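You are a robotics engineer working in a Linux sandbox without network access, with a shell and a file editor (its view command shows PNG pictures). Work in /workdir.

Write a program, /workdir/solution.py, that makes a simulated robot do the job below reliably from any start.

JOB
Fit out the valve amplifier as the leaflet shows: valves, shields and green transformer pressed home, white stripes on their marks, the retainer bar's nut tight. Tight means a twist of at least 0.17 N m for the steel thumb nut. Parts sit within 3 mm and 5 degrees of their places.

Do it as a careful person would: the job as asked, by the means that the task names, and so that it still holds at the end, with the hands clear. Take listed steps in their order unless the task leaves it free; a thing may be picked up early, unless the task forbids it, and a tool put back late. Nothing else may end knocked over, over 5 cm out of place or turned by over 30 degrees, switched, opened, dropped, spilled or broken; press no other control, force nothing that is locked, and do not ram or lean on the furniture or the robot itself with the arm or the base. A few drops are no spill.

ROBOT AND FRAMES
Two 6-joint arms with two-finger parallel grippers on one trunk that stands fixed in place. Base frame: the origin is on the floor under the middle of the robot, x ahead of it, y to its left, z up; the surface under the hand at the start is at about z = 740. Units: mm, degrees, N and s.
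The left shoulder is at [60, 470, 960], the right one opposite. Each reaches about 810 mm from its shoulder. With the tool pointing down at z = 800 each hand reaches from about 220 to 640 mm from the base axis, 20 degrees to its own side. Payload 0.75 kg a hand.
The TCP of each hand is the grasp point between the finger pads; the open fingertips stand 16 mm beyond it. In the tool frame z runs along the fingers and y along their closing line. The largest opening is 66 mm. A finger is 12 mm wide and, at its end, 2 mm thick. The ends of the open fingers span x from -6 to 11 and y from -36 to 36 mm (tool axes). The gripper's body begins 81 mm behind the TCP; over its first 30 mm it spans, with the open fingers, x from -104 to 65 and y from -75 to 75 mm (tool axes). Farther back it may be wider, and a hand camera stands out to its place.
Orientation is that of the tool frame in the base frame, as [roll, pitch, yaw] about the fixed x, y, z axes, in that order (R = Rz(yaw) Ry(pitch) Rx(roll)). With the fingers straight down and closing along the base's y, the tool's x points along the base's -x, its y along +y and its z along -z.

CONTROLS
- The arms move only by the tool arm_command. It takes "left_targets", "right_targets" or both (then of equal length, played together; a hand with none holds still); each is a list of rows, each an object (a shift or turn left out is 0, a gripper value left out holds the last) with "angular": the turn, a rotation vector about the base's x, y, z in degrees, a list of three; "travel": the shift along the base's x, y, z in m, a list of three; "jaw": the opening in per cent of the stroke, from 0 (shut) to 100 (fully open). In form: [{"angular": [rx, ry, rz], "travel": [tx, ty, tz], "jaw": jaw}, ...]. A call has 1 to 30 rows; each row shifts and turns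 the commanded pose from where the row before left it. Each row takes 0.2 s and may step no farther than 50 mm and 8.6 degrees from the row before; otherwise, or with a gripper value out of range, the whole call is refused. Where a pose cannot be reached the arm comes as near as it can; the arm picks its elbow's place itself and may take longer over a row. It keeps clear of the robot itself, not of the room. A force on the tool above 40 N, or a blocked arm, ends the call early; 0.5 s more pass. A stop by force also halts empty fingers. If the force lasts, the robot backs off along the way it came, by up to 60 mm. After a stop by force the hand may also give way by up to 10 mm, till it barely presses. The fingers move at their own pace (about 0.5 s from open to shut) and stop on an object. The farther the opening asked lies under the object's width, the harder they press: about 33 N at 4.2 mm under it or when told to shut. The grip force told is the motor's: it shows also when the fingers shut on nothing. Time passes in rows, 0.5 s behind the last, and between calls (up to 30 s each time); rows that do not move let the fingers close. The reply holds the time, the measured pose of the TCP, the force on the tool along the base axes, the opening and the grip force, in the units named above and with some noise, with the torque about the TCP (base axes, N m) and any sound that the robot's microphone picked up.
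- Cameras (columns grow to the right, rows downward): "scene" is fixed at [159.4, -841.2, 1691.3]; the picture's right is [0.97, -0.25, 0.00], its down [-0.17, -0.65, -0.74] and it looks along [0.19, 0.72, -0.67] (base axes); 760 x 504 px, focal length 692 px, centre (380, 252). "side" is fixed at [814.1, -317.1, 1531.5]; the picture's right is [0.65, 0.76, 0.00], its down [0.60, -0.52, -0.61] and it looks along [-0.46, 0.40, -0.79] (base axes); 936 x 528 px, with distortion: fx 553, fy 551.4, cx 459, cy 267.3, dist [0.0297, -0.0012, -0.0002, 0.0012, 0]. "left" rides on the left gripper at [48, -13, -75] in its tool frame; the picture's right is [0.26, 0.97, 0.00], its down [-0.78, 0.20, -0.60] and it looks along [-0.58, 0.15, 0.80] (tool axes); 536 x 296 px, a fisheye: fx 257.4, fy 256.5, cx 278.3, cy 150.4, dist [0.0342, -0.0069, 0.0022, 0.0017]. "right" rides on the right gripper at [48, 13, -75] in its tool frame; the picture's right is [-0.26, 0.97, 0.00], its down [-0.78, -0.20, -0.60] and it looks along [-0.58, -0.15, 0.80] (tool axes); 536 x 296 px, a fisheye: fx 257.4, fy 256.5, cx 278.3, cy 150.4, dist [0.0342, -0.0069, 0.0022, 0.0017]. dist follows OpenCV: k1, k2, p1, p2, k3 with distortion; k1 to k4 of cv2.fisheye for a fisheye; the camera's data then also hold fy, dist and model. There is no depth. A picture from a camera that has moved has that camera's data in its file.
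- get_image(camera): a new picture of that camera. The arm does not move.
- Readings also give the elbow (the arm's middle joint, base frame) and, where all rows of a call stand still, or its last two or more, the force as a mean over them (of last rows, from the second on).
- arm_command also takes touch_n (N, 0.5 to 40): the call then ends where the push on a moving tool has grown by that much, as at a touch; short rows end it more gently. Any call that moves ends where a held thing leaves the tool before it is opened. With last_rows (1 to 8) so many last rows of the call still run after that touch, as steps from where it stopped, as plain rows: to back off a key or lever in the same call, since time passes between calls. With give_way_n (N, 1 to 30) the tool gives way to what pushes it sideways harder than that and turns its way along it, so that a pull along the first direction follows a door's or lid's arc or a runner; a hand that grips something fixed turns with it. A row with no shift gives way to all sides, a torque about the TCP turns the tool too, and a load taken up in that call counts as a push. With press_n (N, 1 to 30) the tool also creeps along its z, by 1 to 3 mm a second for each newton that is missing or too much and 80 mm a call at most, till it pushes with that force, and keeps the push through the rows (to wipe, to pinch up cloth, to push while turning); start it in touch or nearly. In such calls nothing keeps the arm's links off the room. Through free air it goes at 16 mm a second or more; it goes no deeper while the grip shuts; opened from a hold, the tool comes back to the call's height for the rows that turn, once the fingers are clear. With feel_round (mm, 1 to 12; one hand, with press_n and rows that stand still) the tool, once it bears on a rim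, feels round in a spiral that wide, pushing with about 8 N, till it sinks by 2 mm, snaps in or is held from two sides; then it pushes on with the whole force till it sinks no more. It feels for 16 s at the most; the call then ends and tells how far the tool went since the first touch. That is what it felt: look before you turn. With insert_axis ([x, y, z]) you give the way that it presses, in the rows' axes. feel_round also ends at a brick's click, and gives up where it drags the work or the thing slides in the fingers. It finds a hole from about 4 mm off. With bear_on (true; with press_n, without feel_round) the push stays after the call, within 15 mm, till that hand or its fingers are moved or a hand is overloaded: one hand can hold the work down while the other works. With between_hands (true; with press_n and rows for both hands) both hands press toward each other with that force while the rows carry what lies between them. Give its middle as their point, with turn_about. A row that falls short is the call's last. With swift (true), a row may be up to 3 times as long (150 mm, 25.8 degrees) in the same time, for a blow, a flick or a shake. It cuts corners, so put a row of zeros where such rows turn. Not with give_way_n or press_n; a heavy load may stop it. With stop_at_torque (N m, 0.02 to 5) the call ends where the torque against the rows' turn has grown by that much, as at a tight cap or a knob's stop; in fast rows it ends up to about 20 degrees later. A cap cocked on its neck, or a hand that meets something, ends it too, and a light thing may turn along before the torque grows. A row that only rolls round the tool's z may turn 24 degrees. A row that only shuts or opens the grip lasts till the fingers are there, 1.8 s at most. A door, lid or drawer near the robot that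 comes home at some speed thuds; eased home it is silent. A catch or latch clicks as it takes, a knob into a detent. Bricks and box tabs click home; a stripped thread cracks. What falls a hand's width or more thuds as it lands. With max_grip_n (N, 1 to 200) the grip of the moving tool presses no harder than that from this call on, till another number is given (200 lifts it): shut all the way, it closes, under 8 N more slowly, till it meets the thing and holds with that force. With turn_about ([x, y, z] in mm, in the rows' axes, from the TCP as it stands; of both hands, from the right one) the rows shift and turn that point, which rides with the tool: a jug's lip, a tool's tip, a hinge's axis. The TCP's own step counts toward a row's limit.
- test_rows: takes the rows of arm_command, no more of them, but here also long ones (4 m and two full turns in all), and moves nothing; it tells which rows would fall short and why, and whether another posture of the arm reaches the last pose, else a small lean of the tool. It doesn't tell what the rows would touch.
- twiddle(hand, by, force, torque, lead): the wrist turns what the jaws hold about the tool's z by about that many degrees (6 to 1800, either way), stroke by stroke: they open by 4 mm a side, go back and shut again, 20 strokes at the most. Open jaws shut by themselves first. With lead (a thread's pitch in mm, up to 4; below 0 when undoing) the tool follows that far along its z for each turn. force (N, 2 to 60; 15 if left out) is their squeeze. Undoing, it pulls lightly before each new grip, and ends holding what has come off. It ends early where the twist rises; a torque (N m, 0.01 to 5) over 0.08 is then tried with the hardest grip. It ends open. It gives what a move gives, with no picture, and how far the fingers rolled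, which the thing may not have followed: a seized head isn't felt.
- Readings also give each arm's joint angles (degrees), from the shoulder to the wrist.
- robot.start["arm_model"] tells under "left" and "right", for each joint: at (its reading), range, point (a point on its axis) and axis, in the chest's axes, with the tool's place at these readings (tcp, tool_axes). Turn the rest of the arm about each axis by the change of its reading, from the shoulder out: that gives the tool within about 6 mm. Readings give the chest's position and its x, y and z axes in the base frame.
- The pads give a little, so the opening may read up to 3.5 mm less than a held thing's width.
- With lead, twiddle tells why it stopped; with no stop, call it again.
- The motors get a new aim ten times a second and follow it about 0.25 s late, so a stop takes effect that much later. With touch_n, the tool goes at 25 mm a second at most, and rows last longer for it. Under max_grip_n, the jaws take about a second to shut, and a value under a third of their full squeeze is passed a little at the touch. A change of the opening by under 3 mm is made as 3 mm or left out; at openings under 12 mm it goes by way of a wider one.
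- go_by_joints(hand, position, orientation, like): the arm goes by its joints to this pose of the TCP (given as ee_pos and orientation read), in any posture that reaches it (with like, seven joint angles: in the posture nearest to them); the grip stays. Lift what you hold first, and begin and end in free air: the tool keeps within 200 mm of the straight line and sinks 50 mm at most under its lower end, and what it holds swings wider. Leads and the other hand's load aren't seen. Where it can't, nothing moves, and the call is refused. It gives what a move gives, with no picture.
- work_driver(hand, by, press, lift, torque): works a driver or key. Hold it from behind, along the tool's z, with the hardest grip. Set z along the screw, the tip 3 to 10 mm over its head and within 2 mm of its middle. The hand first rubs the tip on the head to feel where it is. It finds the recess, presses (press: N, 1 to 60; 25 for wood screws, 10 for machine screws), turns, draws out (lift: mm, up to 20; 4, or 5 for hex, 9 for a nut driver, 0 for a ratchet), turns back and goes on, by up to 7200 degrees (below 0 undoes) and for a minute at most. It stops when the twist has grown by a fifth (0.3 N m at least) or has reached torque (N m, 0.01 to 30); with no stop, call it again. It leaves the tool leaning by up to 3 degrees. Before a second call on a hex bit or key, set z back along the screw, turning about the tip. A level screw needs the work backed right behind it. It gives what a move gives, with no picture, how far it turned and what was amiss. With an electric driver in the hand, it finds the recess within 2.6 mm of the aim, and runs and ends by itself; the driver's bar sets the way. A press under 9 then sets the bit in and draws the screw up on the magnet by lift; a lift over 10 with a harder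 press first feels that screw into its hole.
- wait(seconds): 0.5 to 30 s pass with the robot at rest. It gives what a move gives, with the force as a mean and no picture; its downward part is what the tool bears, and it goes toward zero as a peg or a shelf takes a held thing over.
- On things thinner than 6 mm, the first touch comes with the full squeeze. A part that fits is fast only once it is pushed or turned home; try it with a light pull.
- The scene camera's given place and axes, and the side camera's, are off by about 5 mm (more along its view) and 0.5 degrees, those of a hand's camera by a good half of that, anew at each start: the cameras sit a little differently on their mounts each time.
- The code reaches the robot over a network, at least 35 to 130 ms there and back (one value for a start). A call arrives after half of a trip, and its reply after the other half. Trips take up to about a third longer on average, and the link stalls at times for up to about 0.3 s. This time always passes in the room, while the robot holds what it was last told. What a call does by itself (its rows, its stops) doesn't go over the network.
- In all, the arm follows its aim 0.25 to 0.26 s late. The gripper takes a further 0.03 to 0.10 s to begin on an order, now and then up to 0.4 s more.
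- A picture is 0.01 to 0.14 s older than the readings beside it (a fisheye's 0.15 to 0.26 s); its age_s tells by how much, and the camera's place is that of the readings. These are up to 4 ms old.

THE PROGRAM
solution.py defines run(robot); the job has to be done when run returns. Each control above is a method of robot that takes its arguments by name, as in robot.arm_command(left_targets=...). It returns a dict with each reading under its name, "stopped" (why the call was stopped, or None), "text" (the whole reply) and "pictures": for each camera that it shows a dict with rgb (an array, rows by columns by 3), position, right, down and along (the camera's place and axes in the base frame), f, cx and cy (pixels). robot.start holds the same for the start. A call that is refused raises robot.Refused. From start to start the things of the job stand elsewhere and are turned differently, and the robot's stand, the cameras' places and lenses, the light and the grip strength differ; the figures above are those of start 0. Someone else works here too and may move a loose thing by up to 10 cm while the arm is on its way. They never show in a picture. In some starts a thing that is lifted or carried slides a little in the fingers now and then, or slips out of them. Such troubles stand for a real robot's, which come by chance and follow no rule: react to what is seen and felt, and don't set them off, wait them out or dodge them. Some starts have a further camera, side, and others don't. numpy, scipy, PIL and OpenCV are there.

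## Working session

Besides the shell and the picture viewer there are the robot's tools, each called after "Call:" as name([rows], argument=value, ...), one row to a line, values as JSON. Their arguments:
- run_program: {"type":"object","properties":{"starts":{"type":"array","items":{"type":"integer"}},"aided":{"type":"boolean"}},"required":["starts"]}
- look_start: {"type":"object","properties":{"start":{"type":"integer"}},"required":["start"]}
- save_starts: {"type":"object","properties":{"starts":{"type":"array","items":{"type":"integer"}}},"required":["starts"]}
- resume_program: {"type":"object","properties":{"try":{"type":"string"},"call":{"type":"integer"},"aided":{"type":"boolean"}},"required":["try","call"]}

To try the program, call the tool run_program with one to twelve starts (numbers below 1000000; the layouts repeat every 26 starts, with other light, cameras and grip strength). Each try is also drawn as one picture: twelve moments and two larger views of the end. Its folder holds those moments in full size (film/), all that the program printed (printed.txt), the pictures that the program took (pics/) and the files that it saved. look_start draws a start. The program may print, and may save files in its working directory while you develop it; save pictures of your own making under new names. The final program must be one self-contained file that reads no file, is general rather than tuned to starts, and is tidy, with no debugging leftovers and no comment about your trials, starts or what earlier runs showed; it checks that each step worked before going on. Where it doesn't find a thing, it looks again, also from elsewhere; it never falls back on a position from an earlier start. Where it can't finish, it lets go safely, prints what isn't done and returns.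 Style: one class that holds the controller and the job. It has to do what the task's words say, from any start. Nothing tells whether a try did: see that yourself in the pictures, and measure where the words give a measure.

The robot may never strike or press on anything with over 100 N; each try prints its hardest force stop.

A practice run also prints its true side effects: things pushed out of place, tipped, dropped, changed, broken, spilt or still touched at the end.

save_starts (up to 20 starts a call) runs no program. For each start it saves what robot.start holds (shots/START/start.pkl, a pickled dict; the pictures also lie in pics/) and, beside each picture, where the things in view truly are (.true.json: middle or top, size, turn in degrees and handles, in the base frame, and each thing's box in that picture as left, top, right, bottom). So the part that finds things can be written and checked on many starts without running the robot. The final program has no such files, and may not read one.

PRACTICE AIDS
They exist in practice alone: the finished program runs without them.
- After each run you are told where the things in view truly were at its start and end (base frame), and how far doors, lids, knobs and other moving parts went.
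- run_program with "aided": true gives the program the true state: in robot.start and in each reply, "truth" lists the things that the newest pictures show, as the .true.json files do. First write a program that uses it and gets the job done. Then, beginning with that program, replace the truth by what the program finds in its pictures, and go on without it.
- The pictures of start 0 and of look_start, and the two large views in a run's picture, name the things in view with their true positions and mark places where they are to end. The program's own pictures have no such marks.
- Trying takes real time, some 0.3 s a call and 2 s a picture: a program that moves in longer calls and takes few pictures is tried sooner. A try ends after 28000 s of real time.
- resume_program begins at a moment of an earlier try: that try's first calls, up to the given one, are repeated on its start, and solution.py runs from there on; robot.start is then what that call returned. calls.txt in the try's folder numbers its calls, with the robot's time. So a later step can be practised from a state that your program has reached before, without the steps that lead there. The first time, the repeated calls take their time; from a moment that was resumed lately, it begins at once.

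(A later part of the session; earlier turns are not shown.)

```bash
cd /workdir; cat src/00_head.py src/05_init.py src/80_job.py
```

```text
"""Fits out the valve amplifier with two soft arms and their hand cameras.

Lengths are in mm, angles in degrees.  The arms are calibrated on the amplifier
itself, and all places are kept in that calibrated frame.
"""
import re
from types import SimpleNamespace as Record

import cv2
import numpy as np
from scipy import ndimage
from scipy.spatial.transform import Rotation

SIDES = ("left", "right")
UP = np.array([0.0, 0.0, 1.0])
TABLE = 740.0

# The arms: link lengths, joint ranges, friction band (half, degrees), stiffness (N m a degree),
# sag (degrees for each m of the hand's lever) and the middle of the pads in the tool frame.
UPPER_ARM, FOREARM, HAND, ELBOW_BEND = 305.94, 300.0, 200.0, 11.31
JOINT_LOW = np.array([-165.0, -95.0, 20.0, -160.0, 7.0, -163.0])
JOINT_HIGH = np.array([165.0, 69.3, 168.0, 160.0, 118.0, 163.0])
FRICTION = np.array([0.14, 1.07, 0.41, 0.17, 0.18, 0.17])
STIFFNESS = np.array([2.5, 2.6, 6.0, 0.6, 0.8, 0.5])
RUN_UP = np.array([0.6, 0.0, 0.0, 1.2, 1.2, 0.0])
FELT, SHOULDER_ZERO = np.array([False, True, True, False, False, False]), 0.3
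SAG = np.array([0.0, 2.06, 0.57, 3.0, 2.6, 0.0])
PAD = np.array([3.0, 0.0, 6.0])
STROKE = 66.0
# The front and the top of the beam that carries the arms.
BEAM_FRONT, BEAM_TOP = 184.0, 840.0

# Outline of a fingertip as its camera sees it, in tool axes, y from the pad.
FINGER_OUTLINE = np.array([[13.7, 14.45, -12.0], [7.7, 3.45, 16.0], [7.7, 0.0, 16.0], [-1.5, 0.0, 16.0], [-14.6, 3.6, -20.0]])
# Cross sections of a finger: z, x from and to, y from and to.
FINGER_SECTIONS = np.array([[16, -2, 10, 0, 2], [0, -8, 12, 1, 8], [-20, -17, 17, 3, 18], [-45, -27, 29, 5, 25], [-66, -20, 20, 6, 25]], float)
# The rest of the hand as boxes: x, y and z from and to.
HAND_BOXES = np.array([(-20, 20, -76, 76, -95, -68), (-38, 20, -27, 27, -130, -95), (-112, -55, -30, 30, -130, -90),
                       (-55, -38, -20, 20, -130, -105), (20, 62, -24, 24, -92, -70), (-30, 30, -30, 30, -215, -130)], float)

# The amplifier in its own frame: x along the rows of sockets, the marks point to -y.
DECK, DECK_HALF, RIM = 790.0, np.array([111.7, 74.5]), 802.0
SOCKETS = {"green": [(80.0, -41.0)], "large": [(74.0, 41.0), (0.0, 41.0)], "small": [(26.0, -41.0), (-26.0, -41.0), (-78.0, -41.0)]}
RINGS = {"green": (9.8, 17.5), "large": (9.8, 17.5), "small": (6.3, 11.7)}
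POST, POST_SHOULDER, POST_TOP = (37.0, 41.0), 884.0, 905.0
PITCH, NUT_RUN, TIGHT = 1.0, 6.0, 0.28
MAINS, MAINS_HALF, MAINS_TOP = (-77.0, 41.0), (31.0, 28.0), 850.0

# The parts: radius, height, where the pads may take them (along the heading, above the foot),
# how far along the fingers, and the height of the foot at home.
SHAPES = {
    "small": Record(radius=10.4, height=56.0, grips=[(0, 27), (0, 35), (0, 43)], depth=6.0, home=795.5),
    "large": Record(radius=16.5, height=95.0, grips=[(0, 44), (0, 59), (0, 74)], depth=6.0, home=791.5),
    "green": Record(radius=16.5, height=61.0, grips=[(0, 30), (0, 42), (0, 54)], depth=6.0, home=791.5),
    "shield": Record(radius=14.0, height=66.0, grips=[(0, 32), (0, 45), (0, 58)], depth=6.0, home=790.0),
    "bar": Record(radius=17.0, height=8.0, grips=[(-36, 5), (-45, 5), (36, 5)], depth=12.0, home=POST_SHOULDER),
    "nut": Record(radius=12.0, height=14.0, grips=[(0, 11.0)], depth=12.0, home=POST_SHOULDER + 8.0),
}
NAMES = {"small": "small valve", "large": "large valve", "green": "green transformer", "shield": "shield", "bar": "retainer bar", "nut": "thumb nut"}
COUNTS = {"green": 1, "large": 2, "small": 3, "shield": 3, "bar": 1, "nut": 1}
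STAGES = {"green": 0, "large": 0, "small": 0, "shield": 1, "bar": 2, "nut": 3}
BAR_HALF, BAY_HALF, SMALL_MIDDLE = 56.0, 215.0, 27.0
FIELD_LOW, FIELD_STEP, FIELD_SIZE = np.array([200.0, -640.0, TABLE]), 6.0, (100, 210, 28)
LEANS, TURN_STEP, OPENING = np.arange(-145.0, 146.0, 5.0), 7.5, 11.0
# Doubt about where a stripe is, in degrees: good enough to carry the part, to press it, and a mere guess.
SURE, FAIR, GUESS = 2.3, 6.0, 45.0
# The parts that are turned in their seats, and by how much at the least.
TURNED = {"green": SURE, "large": SURE, "nut": 90.0}


class Trouble(Exception):
    """A step did not work out; the message says which."""


def spin(axis, angle):
    """Rotation matrix about the x (0), y (1) or z (2) axis; angle may be an array."""
    angle = np.radians(angle)
    i, j = (axis + 1) % 3, (axis + 2) % 3
    matrix = np.zeros(np.shape(angle) + (3, 3))
    matrix[..., axis, axis] = 1.0
    matrix[..., i, i] = matrix[..., j, j] = np.cos(angle)
    matrix[..., j, i] = np.sin(angle)
    matrix[..., i, j] = -np.sin(angle)
    return matrix


def twist(vector):
    return cv2.Rodrigues(np.radians(np.asarray(vector, float)))[0]


def untwist(matrix):
    return Rotation.from_matrix(matrix).as_rotvec(degrees=True)


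def attitude(heading, lean):
    """Tool axes with the fingers level with each other, pointing `lean` away from straight down."""
    return spin(2, heading) @ spin(1, -np.asarray(lean, float)) @ np.diag([-1.0, 1.0, -1.0])


def wrap(angle):
    return (angle + 180.0) % 360.0 - 180.0


def unit(vectors):
    return vectors / (np.linalg.norm(vectors, axis=-1, keepdims=True) + 1e-12)


def bearing(vector):
    return np.degrees(np.arctan2(vector[..., 1], vector[..., 0]))


def compass(angle):
    angle = np.radians(angle)
    return np.stack([np.cos(angle), np.sin(angle), np.zeros_like(angle)], -1)


def rings(*circles, at=0.0):
    """Points on level circles, each given by its radius and height."""
    return np.vstack([radius * compass(np.arange(0.0, 360.0, 7.5)) + (at, 0.0, z) for radius, z in circles])


def slab(half_x, half_y, *heights):
    return np.array([(x, y, z) for x in (-half_x, half_x) for y in (-half_y, half_y) for z in heights])


# How the things look, as convex pieces: points, the layer that is higher inside, edge points, slack in mm.
# Glass and mirrors have edges of either sign; a valve's cap comes first, as it hides what lies behind it.
LOOKS = {
    "small": [(rings((10.1, 44.0), (7.5, 50.0), (1.5, 52.8)), "edge", 32, 0.1), (rings((10.4, 7.0), (10.4, 44.0)), "edge", 40, 0.1),
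              (rings((6.0, 15.0), (6.0, 39.0)), "edge", 28, 1.0), (rings((6.0, 15.0), (6.0, 39.0)), "-light", 16, 1.0),
              (rings((4.5, 51.4), (1.5, 52.8)), "-edge", 16, 3.0)],
    "large": [(rings(*((15.5 * np.cos(a), 79.0 + 15.5 * np.sin(a)) for a in np.linspace(0.0, 1.5, 9))), "edge", 32, 0.1),
              (rings((15.8, 33.0), (15.8, 79.0)), "edge", 32, 0.1), (rings((9.5, 31.0), (9.5, 79.0)), "-light", 16, 2.0),
              (rings((16.5, 11.0), (16.5, 31.0)), "-light", 24, 0.1), (rings((16.5, 11.0), (16.5, 31.0)), "edge", 24, 0.1)],
    "green": [(rings((16.5, 11.0), (16.5, 61.0)), "green", 48, 0.1)],
    "shield": [(rings((13.8, 0.0), (13.8, 64.5), (12.3, 66.0)), "any", 32, 0.2), (rings((12.3, 66.0)), "any", 16, 0.2), (rings((5.65, 66.0)), "-light", 24, 0.0)],
    "nut": [(rings((12.0, 4.0), (12.0, 14.0)), "any", 20, 0.3), (rings((11.7, 14.0)), "any", 16, 0.3), (rings((3.0, 14.0)), "-light", 16, 0.1)],
    "bar": [(slab(BAR_HALF, 17.0, 0.0, 8.0), "warm", 48, 0.1), (rings((13.0, 8.0), at=-37.0), "any", 12, 0.1),
            (rings((13.0, 8.0), at=37.0), "any", 12, 0.1), (rings((3.3, 8.0)), "-light", 8, 0.1)],
    "rack": [(slab(105.0, 55.0, 0.0, 22.0), "warm", 64, 0.5)],
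}
# The stripes on the keyed parts: radii, heights, degrees to clear ground beside them, and how squarely they must be seen.
STRIPES = {"large": [(16.7, np.linspace(14.0, 28.0, 6), 13, 0.4), (16.0, np.linspace(48.0, 72.0, 6), 11, 0.9)],
           "green": [(16.7, np.linspace(20.0, 56.0, 6), 13, 0.4), (np.linspace(9.0, 14.0, 6), 61.0, 22, 0.35)]}
# What gives a thing away: the height of a spot on its axis, a layer, its least value there, and the step of the search.
TELLTALES = {"small": (33.0, "-light", 0.17, 2.5), "large": (22.0, "-light", 0.25, 3.0), "green": (40.0, "green", 0.25, 4.0),
             "shield": (66.0, "-light", 0.3, 2.5), "nut": (14.0, "-light", 0.2, 1.5), "bar": (8.0, "warm", 0.4, 4.0), "rack": (22.0, "warm", 0.55, 8.0)}


class Fitter:
    """The controller and the job."""

    def __init__(self, robot):
        self.robot = robot
        self.arms = {side: self.make_arm(side) for side in SIDES}
        self.body, self.outlines = self.body_cloud(), {}
        self.amp, self.sightings = None, []
        self.middle, self.front, self.near, self.back = 0.0, 240.0, 330.0, 700.0
        self.parts, self.fixtures, self.field = [], [], np.full(FIELD_SIZE, 99.0, np.float32)
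        self.lost, self.rounds, self.pops, self.failures = [], 0, [], {}
        self.take_readings(robot.start)


    # ---------------------------------------------------------------- the job

    def take_stock(self, views):
        """Finds the bench, the fixtures and the parts in the views of a survey."""
        self.find_bench(views)
        self.find_fixtures(views)
        self.find_loose(views)
        self.back = max([self.back] + [part.foot[0] + SHAPES[part.kind].radius + 20.0 for part in self.parts])
        self.near = max(self.front + 35.0, min((part.foot[0] + 10.0 for part in self.parts), default=0.0))
        for bar in self.loose("bar"):
            self.fixtures.append(np.array([*bar.foot[:2], bearing(bar.frame[:, 0]), 20.0, 24.0, 0.0, TABLE + 13.0]))
        self.failures = dict.fromkeys(self.steps(), 0)

    def steps(self):
        """The places to fill, in the leaflet's order; where that is free, the awkward ones first."""
        valves = self.in_order([(kind, spot) for kind, spots in SOCKETS.items() for spot in spots])
        return valves + self.in_order([("shield", spot) for spot in SOCKETS["small"]], valves) + [("bar", POST), ("nut", POST)]

    def filled(self, kind, spot):
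        return any(part.kind == kind and part.home == spot for part in self.parts)

    def advance(self, kind, spot):
        """Carries one part: to its place, or out of harm's way."""
        if self.lost or not any(part.kind == kind and part.seat in (None, spot) for part in self.parts):
            self.look_again()
        arm = next((arm for arm in self.arms.values() if arm.holds), None)
        if arm is None:
            for part in self.parts:
                if part.kind == kind and kind in STRIPES and part.others is None and not part.home:
                    self.seek_stripe(part)
            move = self.next_move(kind, spot)
            if move.merit < -12.5:
                raise Trouble(f"neither hand can take the {NAMES[kind]} to its place")
            arm = move.arm
            move.part.tried.append((arm, move.axes))
            self.take(move)
            if move.aside or not move.part.seat:
                self.lift(arm)
            if move.aside:
                return self.set_down(arm, *move.aside)
        elif arm.holds.kind != kind or arm.holds.misses % 2 == 0:
            return self.put_away(arm)
        arm.holds.misses += 1
        return {"shield": self.cover, "bar": self.lay_bar, "nut": self.screw_on}.get(kind, self.plug_in)(arm, spot)

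    def recover(self):
        """Gets the hands into free air after a step has gone wrong; a part that is fast, or only needs a new grip, stays in its seat."""
        for arm in self.arms.values():
            part, height = arm.holds, self.tool_pose(arm)[0][2]
            seated = part and part.seat and self.held_pose(arm)[0][2] < (POST_TOP if part.seat == POST else RIM) + 1.5
            if seated and (part.home or part.turned or part.others is not None or part.kind in SOCKETS and part.doubt > FAIR and part.misses % 3):
                self.put_at(part, *self.held_pose(arm))
                self.release(arm)
            elif part and height < 950.0:
                self.lift(arm)
            elif height < 950.0:
                self.rise(arm, min(height + 80.0, 960.0))

    def work(self):
        """Fills place after place; a step that goes wrong is tried again, or later where the order is free."""
        troubled = False
        for _ in range(80):
            left = [step for step in self.failures if not self.filled(*step)]
            step = min(left, key=lambda step: (STAGES[step[0]], self.failures[step] // 3), default=None)
            if step is None or self.failures[step] >= 9:
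                return
            try:
                if troubled:
                    self.recover()
                troubled = False
                self.advance(*step)
            except (Trouble, self.robot.Refused) as trouble:
                print(f"{NAMES[step[0]]}: {trouble}")
                self.failures[step], troubled = self.failures[step] + 1, True

    def withdraw(self):
        """Puts down what the hands still hold and takes them clear."""
        for attempt in range(3):
            try:
                self.recover()
                for arm in self.arms.values():
                    if arm.holds and attempt < 2:
                        self.put_away(arm)
                    self.retire(arm)
                return
            except (Trouble, self.robot.Refused) as trouble:
                print(trouble)

    def run(self):
        try:
            self.take_stock(self.survey())
            self.work()
        except (Trouble, self.robot.Refused) as trouble:
            print(trouble)
        self.withdraw()
        left = {kind: count - sum(part.kind == kind and bool(part.home) for part in self.parts) for kind, count in COUNTS.items()}
        left = ", ".join(f"{count} {NAMES[kind]}" for kind, count in left.items() if count)
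        print(f"Not fitted: {left}." if left else "The amplifier is fitted out.")
```

```bash
cd /workdir; cat src/10_arm.py
```

```text
    # ---------------------------------------------------------------- kinematics

    def make_arm(self, side):
        sign = -1.0 if side == "left" else 1.0
        return Record(side=side, sign=sign, shoulder=np.array([60.0, -470.0 * sign, 960.0]), error=np.zeros(15), mount=None, tips=[],
                      joints=None, aim=None, slid=np.zeros(6), gap=STROKE, holds=None, view=None, amp=None, grey=np.full(3, 140.0, np.float32))

    @staticmethod
    def forward(arm, joints):
        """Tool place and axes, and a point and the axis of each joint."""
        axes, place, points, directions = np.eye(3), arm.shoulder, [], []
        links = ((0, 0, 0), (60.0, 0, 300.0), (0, 0, FOREARM), (0, 0, 0), (0, 0, 0), (0, 0, HAND))
        for angle, axis, link in zip(joints, (2, 1, 1, 2, 1, 2), links):
            sign = arm.sign if axis == 2 else 1.0
            points.append(place)
            directions.append(sign * axes[:, axis])
            axes = axes @ spin(axis, sign * angle)
            place = place + axes @ link
        return place, axes, np.array(points), np.array(directions)

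    @staticmethod
    def inverse(arm, place, axes, near=None):
        """Joint angles for one tool pose or many, with the wrist turned as `near` has it, and the stretch."""
        wrist = place - axes[..., 2] * HAND - arm.shoulder
        stretch = np.linalg.norm(wrist, axis=-1)
        span = np.minimum(stretch, UPPER_ARM + FOREARM - 0.01)
        lift = np.degrees(np.arccos((UPPER_ARM ** 2 + span ** 2 - FOREARM ** 2) / (2 * UPPER_ARM * span)))
        bend = np.degrees(np.arccos((span ** 2 - UPPER_ARM ** 2 - FOREARM ** 2) / (2 * UPPER_ARM * FOREARM)))
        shoulder = np.degrees(np.arccos(wrist[..., 2] / stretch)) - lift - ELBOW_BEND
        elbow = bend + ELBOW_BEND
        rest = np.swapaxes(spin(2, bearing(wrist)) @ spin(1, shoulder + elbow), -1, -2) @ axes
        roll = arm.sign * bearing(rest[..., 2])
        pitch = np.degrees(np.arccos(np.clip(rest[..., 2, 2], -1, 1)))
        turn = arm.sign * np.degrees(np.arctan2(rest[..., 2, 1], -rest[..., 2, 0]))
        flip = np.abs(wrap(roll - (0.0 if near is None else near[3]))) > (135.0 if near is None else 90.0)
        joints = [arm.sign * bearing(wrist), shoulder, elbow, wrap(roll + 180 * flip), np.where(flip, -pitch, pitch), wrap(turn + 180 * flip)]
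        return np.stack(joints, -1), stretch

    def levers(self, arm, joints):
        """How far the weight of the hand bears on the shoulder, elbow and wrist, in m beyond the usual."""
        place, _, points, directions = self.forward(arm, joints)
        lever = -np.cross(directions, place - points)[:, 2] / 1000.0
        return lever[[1, 2, 4]] - (0.55, 0.35, 0.08)

    def offsets(self, arm, joints):
        """What the joints truly stand at, less what they read."""
        offsets = arm.error[:6].copy()
        offsets[[1, 2, 4]] += arm.error[6:9] * self.levers(arm, joints)
        return offsets

    def tool_pose(self, arm, joints=None):
        joints = arm.joints if joints is None else joints
        return self.forward(arm, joints + self.offsets(arm, joints))[:2]

    def joints_for(self, arm, place, axes, near=None):
        joints = self.inverse(arm, place, axes, near)[0]
        return joints - self.offsets(arm, joints - arm.error[:6])

    # ---------------------------------------------------------------- motion

    def take_readings(self, reply):
        for arm in self.arms.values():
            read = np.delete(np.array(reply[arm.side + "_joint angles"], float), 2)
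            axes = Rotation.from_euler("xyz", reply[arm.side + "_orientation"], degrees=True).as_matrix()
            fine = self.inverse(arm, np.array(reply[arm.side + "_ee_pos"], float), axes, read)[0]
            arm.joints = fine if np.abs(fine - read).max() < 2.0 else read
            arm.gap = reply[arm.side + "_gripper_width"]
            arm.aim = arm.joints if arm.aim is None else arm.aim
        self.reply = reply

    def commanded(self, arm, aim):
        """The pose to ask for, so that the joints aim at these angles in spite of their sag."""
        place, axes, points, directions = self.forward(arm, aim)
        sag = -SAG * np.cross(directions, place - 80.0 * axes[:, 2] - points)[:, 2] / 1000.0
        sag[1] -= 1.78 * np.cross(directions[1], points[2] - points[1])[2] / 1000.0
        return self.forward(arm, aim - sag)[:2]

    def send(self, arm, aims, jaw=None, rest=0, **options):
        """Carries the motors' aim through these joint angles; tells why the arm stopped early, if so."""
        rows, aim = [], arm.aim
        before = self.commanded(arm, aim)
        for aim in aims:
            after = self.commanded(arm, aim)
            shift, turn = after[0] - before[0], untwist(after[1] @ before[1].T)
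            parts = int(max(np.linalg.norm(shift) / 49.0, np.linalg.norm(turn) / 8.5)) + 1
            rows += [{"travel": (shift / parts / 1000.0).tolist(), "angular": (turn / parts).tolist()} for _ in range(parts)]
            before, arm.slid = after, np.zeros(6)
        rows += [{"travel": [0.0, 0.0, 0.0]} for _ in range(rest)]
        if jaw is not None:
            rows[0]["jaw"] = float(np.clip(100.0 * jaw / STROKE, 0.0, 100.0))
        for first in range(0, len(rows), 30):
            self.take_readings(self.robot.arm_command(**{arm.side + "_targets": rows[first:first + 30]}, **options))
            self.listen(arm)
            short = max(map(float, re.findall(r"short by ([\d.]+) mm", self.reply["text"])), default=0.0)
            if self.reply["stopped"] or short > 4.0:
                arm.aim = arm.joints
                return self.reply["stopped"] or "out of reach"
        arm.aim = aim
        return None

    def listen(self, arm):
        """Keeps account by ear: a pop casts doubt on the fitted parts near the hand; a snap takes that back, or else tells that the held part is home."""
        for sound in re.findall("snap|pop", " ".join(re.findall("heard.*", self.reply["text"]))):
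            if sound == "pop":
                place, axes = self.tool_pose(arm)
                hand = place + np.vstack([self.finger_cloud(arm.gap), self.body, *([arm.holds.cloud] if arm.holds else [])]) @ axes.T
                fitted = [part for part in self.parts if (part.home or part.others is not None) and STAGES[part.kind] < 2 and not self.cover_of(part)]
                near = self.by_distance(hand, fitted, 14.0)
                self.pops.append([(part, part.home, part.others) for part in near[:1]])
                self.suspect(near)
            elif self.pops:
                for part, home, others in self.pops.pop():
                    part.home, part.others = home, others
            elif arm.holds and arm.holds.seat:
                arm.holds.home, arm.holds.others = arm.holds.seat, None

    def by_distance(self, points, parts, most):
        """The parts that come this close to some points, the nearest first."""
        gaps = [self.distance(points, [part.solid]).min() for part in parts]
        return [parts[index] for index in np.argsort(gaps) if gaps[index] < most]

    @staticmethod
    def suspect(parts):
        """Has the first of these parts pressed again; the others follow if it turns out to be still in."""
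        if parts:
            parts[0].home, parts[0].others = None, parts[1:]

    def cover_of(self, part):
        """The shield that is fast over a small valve, if any."""
        shields = (other for other in self.parts if other.kind == "shield" and (other.home or other.others is not None))
        return next((shield for shield in shields if part.kind == "small" and shield.seat == part.seat), None)

    def follow(self, arm, path, **options):
        """Moves through these joint angles in free air, leading each joint by its friction."""
        self.feel_trail(arm)
        start = last = arm.joints
        lead = np.where((arm.slid != 0) & ~FELT, arm.slid, np.clip(arm.aim - start, -FRICTION, FRICTION))
        arm.aim, aims = np.where(FELT | bool(arm.holds and arm.holds.seat), arm.aim, start + lead), []
        for joints in path:
            moves = np.abs(joints - last) > (0.02, 0.06, 0.06, 0.06, 0.06, 0.1)
            lead = np.where(moves, np.sign(joints - last) * FRICTION, lead)
            last = np.where(moves, joints, last)
            aims.append(last + lead)
        stopped = self.send(arm, aims, **options)
        if stopped:
            raise Trouble(f"the {arm.side} arm was stopped: {stopped}")
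        arm.slid = lead * ((np.abs(arm.joints - start) > 0.3) & (np.sign(arm.joints - start) == np.sign(lead)))

    def straight(self, arm, place, axes, step=20.0, start=None):
        """Joint angles along a straight line of the tool."""
        joints = arm.joints if start is None else start
        here, now = self.tool_pose(arm, joints)
        turn = untwist(axes @ now.T)
        count = int(max(np.linalg.norm(place - here) / step, np.linalg.norm(turn) / 6.0)) + 1
        path = []
        for share in np.arange(1, count + 1) / count:
            joints = self.joints_for(arm, here + share * (place - here), twist(share * turn) @ now, joints)
            path.append(joints)
        return path

    def swing(self, arm, goal, start=None):
        """Joint angles from here to a goal, all joints together, easing in and out."""
        start = arm.joints if start is None else start
        way = np.linalg.norm(self.forward(arm, goal)[0] - self.forward(arm, start)[0])
        count = int(max(way / 35.0, np.max(np.abs(goal - start) / (5, 5, 7, 10, 7, 9)))) + 2
        shares = np.arange(1, count + 1) / count
        return [start + (goal - start) * share for share in shares - 0.06 * np.sin(2 * np.pi * shares)]

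    def move(self, arm, place, axes, step=20.0, **options):
        self.follow(arm, self.straight(arm, place, axes, step), **options)

    def spot(self, arm, point=PAD):
        """Where a point of the tool frame is now."""
        place, axes = self.tool_pose(arm)
        return place + axes @ point

    def slopes(self, arm, spot):
        """How far a spot that rides with the hand goes for a degree of each joint."""
        _, _, points, directions = self.forward(arm, arm.joints + self.offsets(arm, arm.joints))
        return np.radians(np.cross(directions, spot - points).T)

    def fine_change(self, arm, spot, shift):
        """Joint changes that shift a spot a little, with the sticky elbow held still."""
        slopes = self.slopes(arm, spot) * (1, 1, 0, 1, 1, 0)
        return np.linalg.solve(slopes.T @ slopes + np.diag([0.05, 0.05, 1, 0.2, 0.05, 1]), slopes.T @ shift)

    def held_up(self, arm):
        self.relax(arm)
        return Trouble(f"the {arm.side} hand is held up by something")

    def settle(self, arm, point, goal, within=1.2, height=1.8):
        """Brings a point of the tool frame to rest near a goal in free air."""
        before = np.inf
        for attempt in range(5):
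            place, axes = self.tool_pose(arm)
            miss = goal - place - axes @ point
            if np.hypot(*miss[:2]) < within + 0.2 * attempt and abs(miss[2]) < height + 0.2 * attempt:
                return
            if np.linalg.norm(miss) > max(11.0, 0.7 * before):
                raise self.held_up(arm)
            before = np.linalg.norm(miss) if np.linalg.norm(miss) > 5.0 else np.inf
            if np.isfinite(before):
                self.move(arm, place + miss, axes, 8.0, rest=2)
            else:
                self.follow(arm, [arm.joints + self.fine_change(arm, goal, miss * (0.8, 0.8, abs(miss[2]) > 0.7 * height))], rest=1)

    def aim_over(self, arm, point, goal):
        """Brings a point to where the shoulder alone leads it down to a goal; as the joints stick, each try takes a run-up."""
        aim = np.where(RUN_UP > 0, arm.joints + FRICTION, arm.aim)
        for attempt in range(9):
            here = self.spot(arm, point)
            slopes = self.slopes(arm, here)
            level = np.eye(3) - np.outer(slopes[:, 1], UP) / slopes[2, 1]
            miss, slopes = level @ (goal - here), level @ slopes * (RUN_UP > 0)
            if np.linalg.norm(miss) < 0.6 + 0.07 * attempt:
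                return
            if attempt > 2 and np.linalg.norm(miss) > 5.5:
                raise self.held_up(arm)
            change = np.linalg.solve(slopes.T @ slopes + np.diag([0.5, 1, 1, 0.2, 0.1, 1]), slopes.T @ miss)
            aim = aim + change * (0.5 if attempt else 0.8)
            self.send(arm, [aim - RUN_UP * share for share in (1.0, 0.5, 0.0)], rest=1)

    def set_jaw(self, arm, gap, rest=3):
        self.send(arm, [], jaw=gap, rest=rest)

    # ---------------------------------------------------------------- touch

    def strain(self, arm, spot, force):
        """How far the joints give when the arm pushes down on a spot with this force."""
        return np.degrees(self.slopes(arm, spot)).T @ (-UP * force) / 1000.0 / STIFFNESS

    def bearing_on(self, arm, spot, joints, force):
        """The aim at which the arm, held at these angles, pushes down on a spot with this force."""
        return joints + self.strain(arm, spot, force) + FRICTION * (0, 1, 0, 0, 0, 0)

    def relax(self, arm, push=0.0):
        """Takes the strain off the arm, but for this share of the shoulder's friction, downward."""
        self.feel_trail(arm)
        aim = arm.joints + push * FRICTION * np.eye(6)[1]
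        if np.abs(aim - arm.aim).max() > 0.1:
            self.send(arm, [aim], rest=1)

    def lower(self, arm, point, goal, axes):
        """Lets a point of the hand down to just over a goal in stages; tells whether nothing held it up."""
        while self.spot(arm, point)[2] > goal[2] + 5.0:
            stage = np.append(goal[:2], max(self.spot(arm, point)[2] - 15.0, goal[2] + 2.5))
            self.move(arm, stage - axes @ point, axes, 6.0, rest=2)
            if self.spot(arm, point)[2] > stage[2] + 5.0 and self.touch_down(arm, point, stage + 3.0 * UP) > 2.0:
                self.relax(arm)
                return False
        return True

    def feel_trail(self, arm):
        """Blends what their torques tell of the shoulder's and the elbow's aim into what is believed of it."""
        place, axes, points, directions = self.forward(arm, arm.joints)
        mean = None if self.reply.get("stopped") else self.reply.get(arm.side + "_mean force")
        force = np.array(mean or self.reply[arm.side + "_force"], float)
        torques = self.reply[arm.side + "_torque"] + np.cross(place - HAND * axes[:, 2] - points, force) / 1000.0
        news = arm.joints - np.sum(torques * directions, axis=1) / STIFFNESS - arm.aim
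        bend = news[2] - 0.7 * np.clip(news[2], -0.4, 0.4)
        lift = news[1] + SHOULDER_ZERO + 0.5 * bend
        arm.aim = arm.aim + (0.0, 0.45 * np.clip(lift, -0.5, 0.5) + lift - np.clip(lift, -0.9, 0.9) - 0.5 * bend, bend, 0.0, 0.0, 0.0)

    def touch_down(self, arm, point, goal, steer=True):
        """Lets a point of the hand sink toward a goal with a light push at most; gives the height that is left."""
        step, sinking = 5.0, 2.0
        for _ in range(12):
            here = self.spot(arm, point)
            if here[2] < goal[2] + 0.5:
                break
            self.feel_trail(arm)
            change = np.eye(6)[1] * (step - sinking * steer) / -self.slopes(arm, here)[2, 1]
            change += steer * self.fine_change(arm, here, np.append(np.clip(goal - here, -1.5, 1.5)[:2], -sinking))
            self.send(arm, [np.where(np.abs(change) > 0.02, arm.joints + change + np.sign(change) * FRICTION, arm.aim)], rest=2)
            sunk = here[2] - self.spot(arm, point)[2]
            if sunk < 0.8 and step > 5.0:
                break
            step, sinking = (5.0, min(0.7 * sunk, 4.0)) if sunk > 0.8 else (9.0, 0.5)
        return self.spot(arm, point)[2] - goal[2]

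    def seek(self, arm, point, goal, widest):
        """Slides a lightly pressed point round a goal in a widening spiral; tells whether it dropped."""
        here = self.spot(arm, point)
        base, bias = arm.joints + self.fine_change(arm, here, (goal - here) * (1, 1, 0) - 2.0 * UP), np.zeros(3)
        for first in range(1, int(10 * widest) - 8, 2):
            steps = np.arange(first, first + 2.0)
            spots = (0.8 + 0.1 * steps)[:, None] * compass(30.0 * steps)
            changes = [self.fine_change(arm, here, spot + bias) for spot in spots]
            self.send(arm, [self.bearing_on(arm, here, base + change + 0.8 * np.sign(change) * FRICTION * (1, 0, 0, 1, 1, 0), 2.0) for change in changes])
            if self.spot(arm, point)[2] < here[2] - 1.8:
                self.relax(arm, 1.0)
                return True
            bias = np.clip(bias + 0.25 * (goal + spots[-1] - self.spot(arm, point)) * (1, 1, 0), -3.0, 3.0)
        return False

    def hop(self, arm, point, goal):
        """Lets a point sink past a goal; from a rim it is lifted and set down on the likeliest spot not yet tried. Tells whether it got by."""
        cells, target, still = goal + self.grid(*[np.arange(-2.4, 2.5, 0.3)] * 2, 0.0), goal, 0
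        chance = np.exp(-0.7 * np.sum((cells - goal) ** 2, axis=-1))
        for _ in range(64):
            here = self.spot(arm, point)
            if here[2] < goal[2] - 4.5:
                return True
            if still == 2:
                chance *= 1.0 - 0.8 * np.exp(-2.0 * np.sum((cells - here)[..., :2] ** 2, axis=-1))
                target = cells.reshape(-1, 3)[ndimage.gaussian_filter(chance, 1.0).argmax()]
            self.feel_trail(arm)
            miss, rise = (target - here) * (1, 1, 0) * (still != 1), 2.0 if still == 2 else -4.0
            aim = arm.aim + self.fine_change(arm, here, 0.6 * miss / max(np.linalg.norm(miss), 1.0))
            aim[1] = arm.joints[1] + rise / self.slopes(arm, here)[2, 1] - np.sign(rise) * FRICTION[1]
            self.send(arm, [aim], rest=2)
            still = 0 if self.spot(arm, point)[2] < here[2] - 0.6 else (still + 1) % 3
        return False

    def sink(self, arm, point, level):
        self.touch_down(arm, point, np.append(self.spot(arm, point)[:2], level))

    def land(self, arm, point, mouth, depth, enough):
        """Feels a point of the held part into a mouth, also before and behind it, which the camera tells worst; tells whether it sank enough."""
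        ahead, rim = compass(bearing(self.tool_pose(arm)[1][:, 1]) - 90.0), mouth[2]
        for attempt, offset in enumerate((0.0, -3.0, 3.0, 0.0, -5.5, 5.5)):
            if attempt:
                place, axes = self.tool_pose(arm)
                self.move(arm, place + (rim + 5.0 - self.spot(arm, point)[2]) * UP, axes, 6.0, rest=2)
            goal = np.append((mouth + offset * ahead)[:2], rim)
            self.aim_over(arm, point, goal)
            self.touch_down(arm, point, goal - 3.5 * UP, False)
            rim = max(rim, self.spot(arm, point)[2])
            if self.spot(arm, point)[2] < rim - 2.6:
                self.sink(arm, point, rim - depth)
            if self.spot(arm, point)[2] > rim - enough and self.seek(arm, point, goal, 2.4):
                self.sink(arm, point, rim - depth)
            if self.spot(arm, point)[2] < rim - enough:
                return True
        return False

    def press(self, arm, home):
        """Pushes the held part straight down ever harder, till it is heard to be home, begins to lean, or no more is allowed."""
        base, part = arm.joints, arm.holds
        start = self.spot(arm, part.inside[0])
        for force in (6.0, 10.0, 13.0, 16.0, 19.0, 22.0, 25.0, 28.0):
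            place = self.spot(arm, part.inside[0])
            if part.home or place[2] < home[2] - 7.0 or np.hypot(*(place - start)[:2]) > 2.6 or self.send(arm, [self.bearing_on(arm, home, base, force)], rest=2):
                break
        if not part.home:
            self.relax(arm, 0.8)
```

```bash
cd /workdir; cat src/60_grasp.py src/50_plan.py
```

```text
    # ---------------------------------------------------------------- choosing grips

    @staticmethod
    def solid_of(kind, foot, frame):
        shape = SHAPES[kind]
        middle = foot + frame[:, 2] * shape.height / 2
        if kind == "bar":
            return np.array([*middle[:2], bearing(frame[:, 0]), BAR_HALF, shape.radius, 0.0, middle[2] + 4 + BAR_HALF * abs(frame[2, 0])])
        slant = np.hypot(*frame[:2, 2])
        top = middle[2] + abs(frame[2, 2]) * shape.height / 2 + slant * shape.radius
        return np.array([*middle[:2], bearing(frame[:, 2]), slant * max(shape.height - 1.4 * shape.radius, 0.0) / 2, 0.0, shape.radius, top])

    @staticmethod
    def cloud_of(kind):
        """Points on a part's surface in its own frame."""
        shape = SHAPES[kind]
        if kind == "bar":
            return np.array([(x, y, 0.0) for x in np.linspace(-BAR_HALF, BAR_HALF, 9) for y in (-shape.radius, 0.0, shape.radius)])
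        return np.vstack([shape.radius * compass(np.arange(0.0, 360.0, 45.0)) + z * UP for z in np.linspace(0.0, shape.height, 5)])

    def rate(self, arm, kind, foot, frame, places, axes, solids):
        """How well tool poses suit for holding a part where it stands: mm of free room, less some drawbacks."""
        joints, stretch = self.inverse(arm, places, axes)
        stretch = np.maximum(stretch, self.inverse(arm, places + 60.0 * UP, axes)[1] - 4.0)
        usable = (stretch < 599.0) & (joints[..., 4] > 9.0) & (axes[..., 2, 2] < -0.2) & (np.abs(axes[..., 2, 1]) < 0.7)
        joints = joints - arm.error[:6]
        usable &= np.all((joints > JOINT_LOW) & (joints < JOINT_HIGH), axis=-1)
        merit, gap = np.full(usable.shape, -99.0), 2.0 * SHAPES[kind].radius + OPENING
        if usable.any():
            room = self.clearance(arm, places[usable], axes[usable], gap, solids)
            body, fingers = (places[usable][:, None] + cloud @ np.swapaxes(axes[usable], -1, -2) for cloud in (self.body, self.finger_cloud(gap)))
            room = np.minimum(room, self.distance(body, [self.solid_of(kind, foot, frame)]).min(-1) - 3.0)
            room = np.minimum(room, 3.0 * self.distance(fingers, self.amp_solids()[2:4]).min(-1) - 8.0)
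            merit[usable] = np.minimum(room, 9.0 + 0.1 * room)
        merit -= 0.1 * np.maximum(stretch - 570.0, 0.0) + 0.3 * np.maximum(joints[..., 1] - 62.0, 0.0) + 0.1 * np.maximum(28.0 - joints[..., 4], 0.0)
        return merit - 0.01 * np.maximum(np.abs(joints[..., 5]) - 90.0, 0.0) - 6.0 * np.abs(axes[..., 2, 1])

    def grip_tables(self, kind, foot, frame, solids, depth=None):
        """For each arm the tool poses round a part, by grip, lean and turn, and how well each one suits."""
        shape = SHAPES[kind]
        turned = frame @ spin(2, np.arange(0.0, 360.0, 180.0 if kind == "bar" else TURN_STEP))
        spots = np.array([(along, 0.0, height) for along, height in shape.grips])
        axes = np.broadcast_to(turned @ attitude(0.0, LEANS)[:, None], (len(spots), len(LEANS), len(turned), 3, 3))
        places = foot + np.einsum("tij,gj->gti", turned, spots)[:, None] - axes @ (PAD[0], 0.0, depth or shape.depth)
        unseen = np.maximum((spots[:, 2:] - 5.0) * np.sin(np.radians(LEANS)) - 34.0, 0.0)
        drawback = (np.interp(LEANS, (-90.0, -60.0, -5.0, 15.0, 40.0, 75.0), (3.0, 4.0, 0.4, 0.0, 0.5, 2.6)) + 0.12 * unseen + 0.5 * np.arange(len(spots))[:, None])[..., None]
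        return [Record(arm=arm, places=places, axes=axes, merit=self.rate(arm, kind, foot, frame, places, axes, solids) - drawback)
                for arm in self.arms.values()]

    @staticmethod
    def lies(part):
        return part.frame[2, 2] < 0.7

    def depth_for(self, part):
        """How far along the fingers a part is taken: a thin one that lies needs the very tips."""
        return 10.5 if part.kind == "small" and self.lies(part) else SHAPES[part.kind].depth

    def tables_of(self, part, solids=None):
        """The grips on a part where it is; those that were tried in vain count less."""
        tables = self.grip_tables(part.kind, part.foot, part.frame, self.solids(part) if solids is None else solids, self.depth_for(part))
        for table in tables:
            for arm, axes in part.tried:
                table.merit -= 2.0 * (arm is table.arm) * (np.sum(table.axes * axes, axis=(-1, -2)) > 2.8)
        return tables

    @staticmethod
    def with_leeway(merit, turn=90.0):
        """The merit of poses from which the hand also has to go this far round the part."""
        near, far = (ndimage.minimum_filter1d(np.maximum(merit, floor), size, mode="wrap") for floor, size in ((-6.0, 5), (0.0, 11)))
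        return merit - np.clip(np.abs(turn) / 25.0, 0.3, 1.0) * np.maximum(merit - 0.75 * near - 0.25 * far - 1.0, 0.0)

    def best_move(self, part, sources, targets, doubt=None):
        """The best grip with which one hand can both take a part and put it; one that is then turned has a `doubt` about its stripe."""
        moves, turns = [], np.arange(0.0, 360.0, TURN_STEP)
        turns = np.abs(wrap(turns[:, None] - turns)) * (part.kind in STRIPES)
        for source, target in zip(sources, targets):
            taking, putting = source.merit[..., None], target.merit[..., None, :]
            putting = putting if doubt is None else self.with_leeway(putting, turns + doubt)
            merit = 0.9 * np.minimum(taking, putting) + 0.1 * np.maximum(taking, putting) - (0.0 if doubt is None else 0.012 * turns)
            index = np.unravel_index(merit.argmax(), merit.shape)
            moves.append(Record(part=part, merit=merit[index], arm=source.arm, place=source.places[index[:3]], axes=source.axes[index[:3]], aside=None))
        return max(moves, key=lambda move: move.merit)

    def grip_in_place(self, part):
        tables = self.tables_of(part)
        for table in tables if part.kind in TURNED else ():
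            table.merit = self.with_leeway(table.merit, part.doubt + 10.0)
        return self.best_move(part, tables, tables)

    def free_spots(self, part, count, shunned=()):
        """Some places on the bench, apart from each other, that are clear and easy to reach."""
        cells = self.grid(np.arange(self.near, 560.0, 10.0), self.middle + np.arange(-190.0, 191.0, 10.0), TABLE).reshape(-1, 3)
        size, ample = SHAPES[part.kind].radius, 80.0 if part.kind == "bar" else 45.0
        room = np.minimum(self.distance(cells + 5.0 * UP, [*self.solids(), *shunned]), self.beside(cells + 12.0 * UP)) - size
        far = np.max([np.linalg.norm((cells - arm.shoulder)[:, :2], axis=1) for arm in self.arms.values()], axis=0)
        score, spots = np.where(room > 14.0, np.minimum(room, ample) - 0.12 * np.maximum(far - 560.0, 0.0), -np.inf), []
        while len(spots) < count and np.isfinite(score.max()):
            spots.append(cells[score.argmax()])
            score[np.linalg.norm(cells - spots[-1], axis=1) < 70.0] = -np.inf
        return spots

    def resting_poses(self, part, spot, lying=False):
        """The ways in which a part has room to stand or lie on a spot of the bench; a stripe had best point as it will at home."""
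        shape, solids = SHAPES[part.kind], self.solids(part)
        if lying:
            poses = [(spot + shape.radius * UP - shape.height / 2 * frame[:, 2], frame) for frame in spin(2, np.arange(0.0, 360.0, 45.0)) @ spin(1, 90.0)]
        else:
            poses = [(spot, frame) for frame in self.home_pose(part.kind, POST)[1] @ spin(2, np.arange(0.0, 180.0 if part.kind == "bar" else 1.0, 30.0))]
        return [(foot, frame) for foot, frame in poses if self.room(foot + self.cloud_of(part.kind) @ frame.T + 3.0 * UP, solids).min() > 7.0]

    def move_aside(self, part, sources, targets=None, more=(), shunned=()):
        """The best move of a part to a free spot from which it can go on; one that cannot be stood up yet is laid down better."""
        solids, depth, best = np.vstack([self.solids(part), *more]), self.depth_for(part), Record(part=part, merit=-99.0, aside=None)
        spots, upright = self.free_spots(part, 6, shunned), []
        for lying in (False, True):
            if lying and (best.merit > 2.0 or not self.lies(part)):
                break
            across = np.where(np.abs(np.abs(LEANS) - 90.0) < 12.0, 0.5, -99.0)[:, None]
            goals = [Record(merit=np.maximum(np.max([table.merit for table in tables], axis=0), across)) for tables in zip(*upright)] if lying else targets
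            for pose in (pose for spot in spots for pose in self.resting_poses(part, spot, lying)):
                arrivals = self.grip_tables(part.kind, *pose, solids, depth)
                tables = self.grip_tables(part.kind, *pose, solids) if self.lies(part) and not lying else arrivals
                move = self.best_move(part, sources, arrivals)
                onward = self.best_move(part, tables, goals or tables, TURNED.get(part.kind) if targets and not lying else None).merit
                move.merit, move.aside = 0.9 * min(move.merit, onward) + 0.1 * max(move.merit, onward) - lying, pose
                best = max(best, move, key=lambda move: move.merit)
                upright += [] if lying else [arrivals]
        return best

    def home_pose(self, kind, spot, amp=None):
        """Foot and axes of a part at home, its stripe along the first axis."""
        amp = amp or self.amp
        return self.on_amp(*spot, SHAPES[kind].home, amp), amp[1] @ spin(2, -90.0 * (kind in STRIPES))

    def home_solid(self, kind, spot):
        return self.solid_of(kind, *self.home_pose(kind, spot))

    def in_order(self, steps, before=()):
        """Sorts steps so that each leaves the hands room for the later ones."""
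        def ease(step):
            solids = np.vstack([self.amp_solids(), *(self.home_solid(*other) for other in [*before, *steps] if other != step)])
            merits = [table.merit for table in self.grip_tables(step[0], *self.home_pose(*step), solids)]
            return max((self.with_leeway(merit) if step[0] in TURNED else merit).max() for merit in merits)

        steps, order = list(steps), []
        while steps:
            order.insert(0, max(steps, key=ease))
            steps.remove(order[0])
        return order

    def loose(self, kind=None):
        return [part for part in self.parts if part.seat is None and kind in (None, part.kind)]

    def move_toward(self, part, spot, sources):
        """The best move of a part to its place, or to a spot on the way where it gets a better grip."""
        pose, solids = self.home_pose(part.kind, spot), self.solids(part)
        move = self.best_move(part, sources, self.grip_tables(part.kind, *pose, solids, self.depth_for(part)), part.doubt if part.kind in TURNED else None)
        if move.merit < 5.0 and part.moves < 4:
            aside = self.move_aside(part, sources, self.grip_tables(part.kind, *pose, solids))
            move = aside if aside.merit > move.merit + 1.5 else move
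        return move

    def make_room(self, move, plan, seen=()):
        """A move, or first that of a loose part that is in its way; `plan` gives the move from a part's grips."""
        part = move.part
        others = [other for other in self.loose() if not any(other is known for known in (part, *seen))]
        blockers = [other for other in others if np.hypot(*(other.foot - part.foot)[:2]) < 15.0 and other.foot[2] > part.foot[2] + 5.0]
        shunned, least = [], -99.0
        if not blockers and move.merit < 2.0:
            free = plan(self.tables_of(part, self.solids(part, *others)))
            if free.merit > move.merit + 1.5:
                hand = free.place + np.vstack([self.finger_cloud(2.0 * SHAPES[part.kind].radius + OPENING), self.body]) @ free.axes.T
                blockers, least = [other for other in self.by_distance(hand, others, 14.0) if other.moves < 3], max(move.merit, -6.0)
                shunned = [(*(free.place - 70.0 * free.axes[:, 2])[:2], 0.0, 0.0, 0.0, 75.0, DECK)]
        for other in blockers:
            def away(sources, other=other):
                return self.move_aside(other, sources, shunned=shunned)

            first = away(self.tables_of(other))
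            first = first if seen else self.make_room(first, away, [part])
            if first.merit > least:
                return first
        return move

    def rescue(self, part, filled):
        """The move aside of a part that would be hard to get at once a place is filled, if that helps."""
        fixed = self.solids(*self.loose())
        later = max(table.merit.max() for table in self.tables_of(part, np.vstack([fixed, filled])))
        if later > 4.0 or later > max(table.merit.max() for table in self.tables_of(part, fixed)) - 0.3:
            return None

        def away(sources):
            return self.move_aside(part, sources, more=[filled])

        move = self.make_room(away(self.tables_of(part)), away)
        return move if move.merit > max(later - 2.0, -6.0) else None

    def next_move(self, kind, spot):
        """What to carry next toward filling a place: the part itself, or something that has to be set aside first."""
        for part in self.parts:
            if part.kind == kind and part.seat == spot:
                shield = self.cover_of(part)
                return self.move_aside(shield, self.tables_of(shield)) if shield else self.grip_in_place(part)
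        if not self.loose(kind):
            raise Trouble("it is not to be seen")
        options = [self.move_toward(part, spot, self.tables_of(part)) for part in self.loose(kind)]
        best = max(options, key=lambda move: min(move.merit, 6.0) + 0.01 * move.part.foot[0] - 1.5 * bool(move.aside) - 0.7 * move.part.misses)
        move = self.make_room(best, lambda sources: self.move_toward(best.part, spot, sources))
        others = [part for part in self.loose() if part is not move.part and part.moves < 2 and not move.aside]
        return next(filter(None, (self.rescue(part, self.home_solid(kind, spot)) for part in others)), move)

    # ---------------------------------------------------------------- keeping clear

    @staticmethod
    def finger_cloud(gap):
        """Points on the outline of both fingers in the tool frame."""
        points = []
        for z in (16, 11, 5, -2, -10, -19, -28, -37, -46, -56, -66):
            x0, x1, y0, y1 = (np.interp(-z, -FINGER_SECTIONS[:, 0], column) for column in FINGER_SECTIONS.T[1:])
            points += [(x, gap / 2 + y, z) for x in np.linspace(x0, x1, int((x1 - x0) / 11) + 2) for y in (y0, y1)]
        return np.vstack([points, np.array(points) * (1, -1, 1)])

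    @staticmethod
    def body_cloud():
        """Points on the faces of the hand's body in the tool frame."""
        points = []
        for low, high in zip(HAND_BOXES[:, ::2], HAND_BOXES[:, 1::2]):
            grid = np.stack(np.meshgrid(*(np.linspace(a, b, int((b - a) / 21) + 2) for a, b in zip(low, high))), -1).reshape(-1, 3)
            points.append(grid[np.any((grid == low) | (grid == high), axis=1)])
        return np.vstack(points)

    def solids(self, *without):
        """All that stands on the bench, as rows for `distance`."""
        rows = [part.solid for part in self.parts if not any(part is other for other in without)]
        return np.vstack([self.amp_solids(), *self.fixtures, *rows])

    def room(self, points, solids):
        """Free room round each point: to the solids, the bench, the beam before it and the leaflets behind it."""
        behind = (self.back + 0.4 * (points[..., 2] - TABLE) - points[..., 0]) / 1.08
        beam = np.maximum(points[..., 0] - BEAM_FRONT, points[..., 2] - BEAM_TOP)
        room = np.minimum(np.minimum(points[..., 2] - TABLE + 6.0, np.minimum(behind, beam)), np.minimum(self.beside(points), 40.0))
        low = points[..., 2] < solids[:, 6].max() + 40.0
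        if low.any():
            spots = points[low]
            gaps = np.maximum(np.maximum(spots[:, :2].min(0) - solids[:, :2], solids[:, :2] - spots[:, :2].max(0)), 0.0)
            near = np.linalg.norm(gaps, axis=1) - np.hypot(solids[:, 3], solids[:, 4]) - solids[:, 5] < 40.0
            room[low] = np.minimum(room[low], self.distance(spots, solids[near]))
        return room

    def clearance(self, arm, places, axes, gap, solids, load=None):
        """Least free room of the fingers, a load, the hand and the forearm at each of these poses."""
        fingers = self.finger_cloud(gap)
        cloud = np.vstack([fingers, np.zeros((0, 3)) if load is None else load, self.body])
        margins = np.where(np.arange(len(cloud)) < len(cloud) - len(self.body), 0.0, 6.0)
        room = self.room((places[..., None, :] + cloud @ np.swapaxes(axes, -1, -2)).astype(np.float32), solids) - margins
        wrist = places - axes[..., 2] * HAND
        forearm = wrist[..., None, :] + unit(arm.shoulder + 330.0 * UP - wrist)[..., None, :] * np.array([[20.0], [50.0], [85.0]])
        return np.minimum(np.minimum(room.min(-1), self.room(forearm - 32.0 * UP, solids).min(-1) - 15.0), self.post_room(places, axes) - 4.0)

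    def post_room(self, places, axes):
        """From the hand's body to the post, which is thin enough to pass between the points of its cloud."""
        points = (self.on_amp(*POST, POST_TOP - 4.0) - np.arange(0.0, 100.0, 16.0)[:, None] * UP - places[..., None, :]) @ axes
        outside = np.maximum(HAND_BOXES[:, ::2] - points[..., None, :], points[..., None, :] - HAND_BOXES[:, 1::2])
        return np.min(np.linalg.norm(np.maximum(outside, 0.0), axis=-1) + np.minimum(outside.max(-1), 0.0), axis=(-1, -2)) - 5.0

    def path_clearance(self, arm, path):
        """Clearance along a path of joint angles, with what the hand holds."""
        path = np.array([arm.joints, *path])
        fine = [a + (b - a) * share for a, b in zip(path, path[1:]) for share in (0.34, 0.67, 1.0)]
        places, axes = (np.array(column) for column in zip(*(self.tool_pose(arm, joints) for joints in [path[0], *fine])))
        return self.clearance(arm, places, axes, arm.gap, self.solids(arm.holds), arm.holds and arm.holds.cloud)

    def raised(self, arm, joints, height, stretch=580.0):
        """The same attitude with the tool no lower than this, drawn toward the shoulder as far as the reach asks."""
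        place, axes = self.tool_pose(arm, joints)
        place = place + UP * max(height - place[2], 0.0)
        stretch = max(stretch, self.inverse(arm, *self.tool_pose(arm, joints))[1] + 0.5)
        while self.inverse(arm, place, axes)[1] > stretch:
            place = place + 2.0 * unit((arm.shoulder - place) * (1, 1, 0))
        return place, axes

    def travel(self, arm, goal, rest=0):
        """Goes to these joint angles by the lowest way that keeps clear."""
        for other in self.arms.values():
            if other is not arm and -other.sign * self.tool_pose(other)[0][1] < 400.0:
                self.retire(other)
        best = (-np.inf, None)
        for height in (0.0, 860.0, 900.0, 935.0, 970.0, 1010.0, 1050.0):
            rise = self.straight(arm, *self.raised(arm, arm.joints, height), 30.0)
            fall = self.straight(arm, *self.raised(arm, goal, height), 30.0, goal)[::-1] + [goal]
            path = rise + self.swing(arm, fall[0], rise[-1]) + fall[1:]
            path = [joints for before, joints in zip([arm.joints] + path, path) if np.abs(joints - before).max() > 1e-3] or [goal]
            room = self.path_clearance(arm, path)
            steps = np.arange(len(room))
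            wanted = np.minimum(np.minimum(room[0] - 1.0 + 0.6 * steps, room[-1] - 1.0 + 0.6 * steps[::-1]), 16.0)
            best = max(best, (np.min(room - wanted), path), key=lambda entry: entry[0])
            if best[0] >= 0.0:
                break
        if best[0] < -10.0:
            raise Trouble(f"the {arm.side} arm finds no free way")
        self.follow(arm, best[1], rest=rest)

    def retire(self, arm):
        self.move(arm, *self.raised(arm, arm.joints, 1000.0), 35.0)
        self.park(arm)
```

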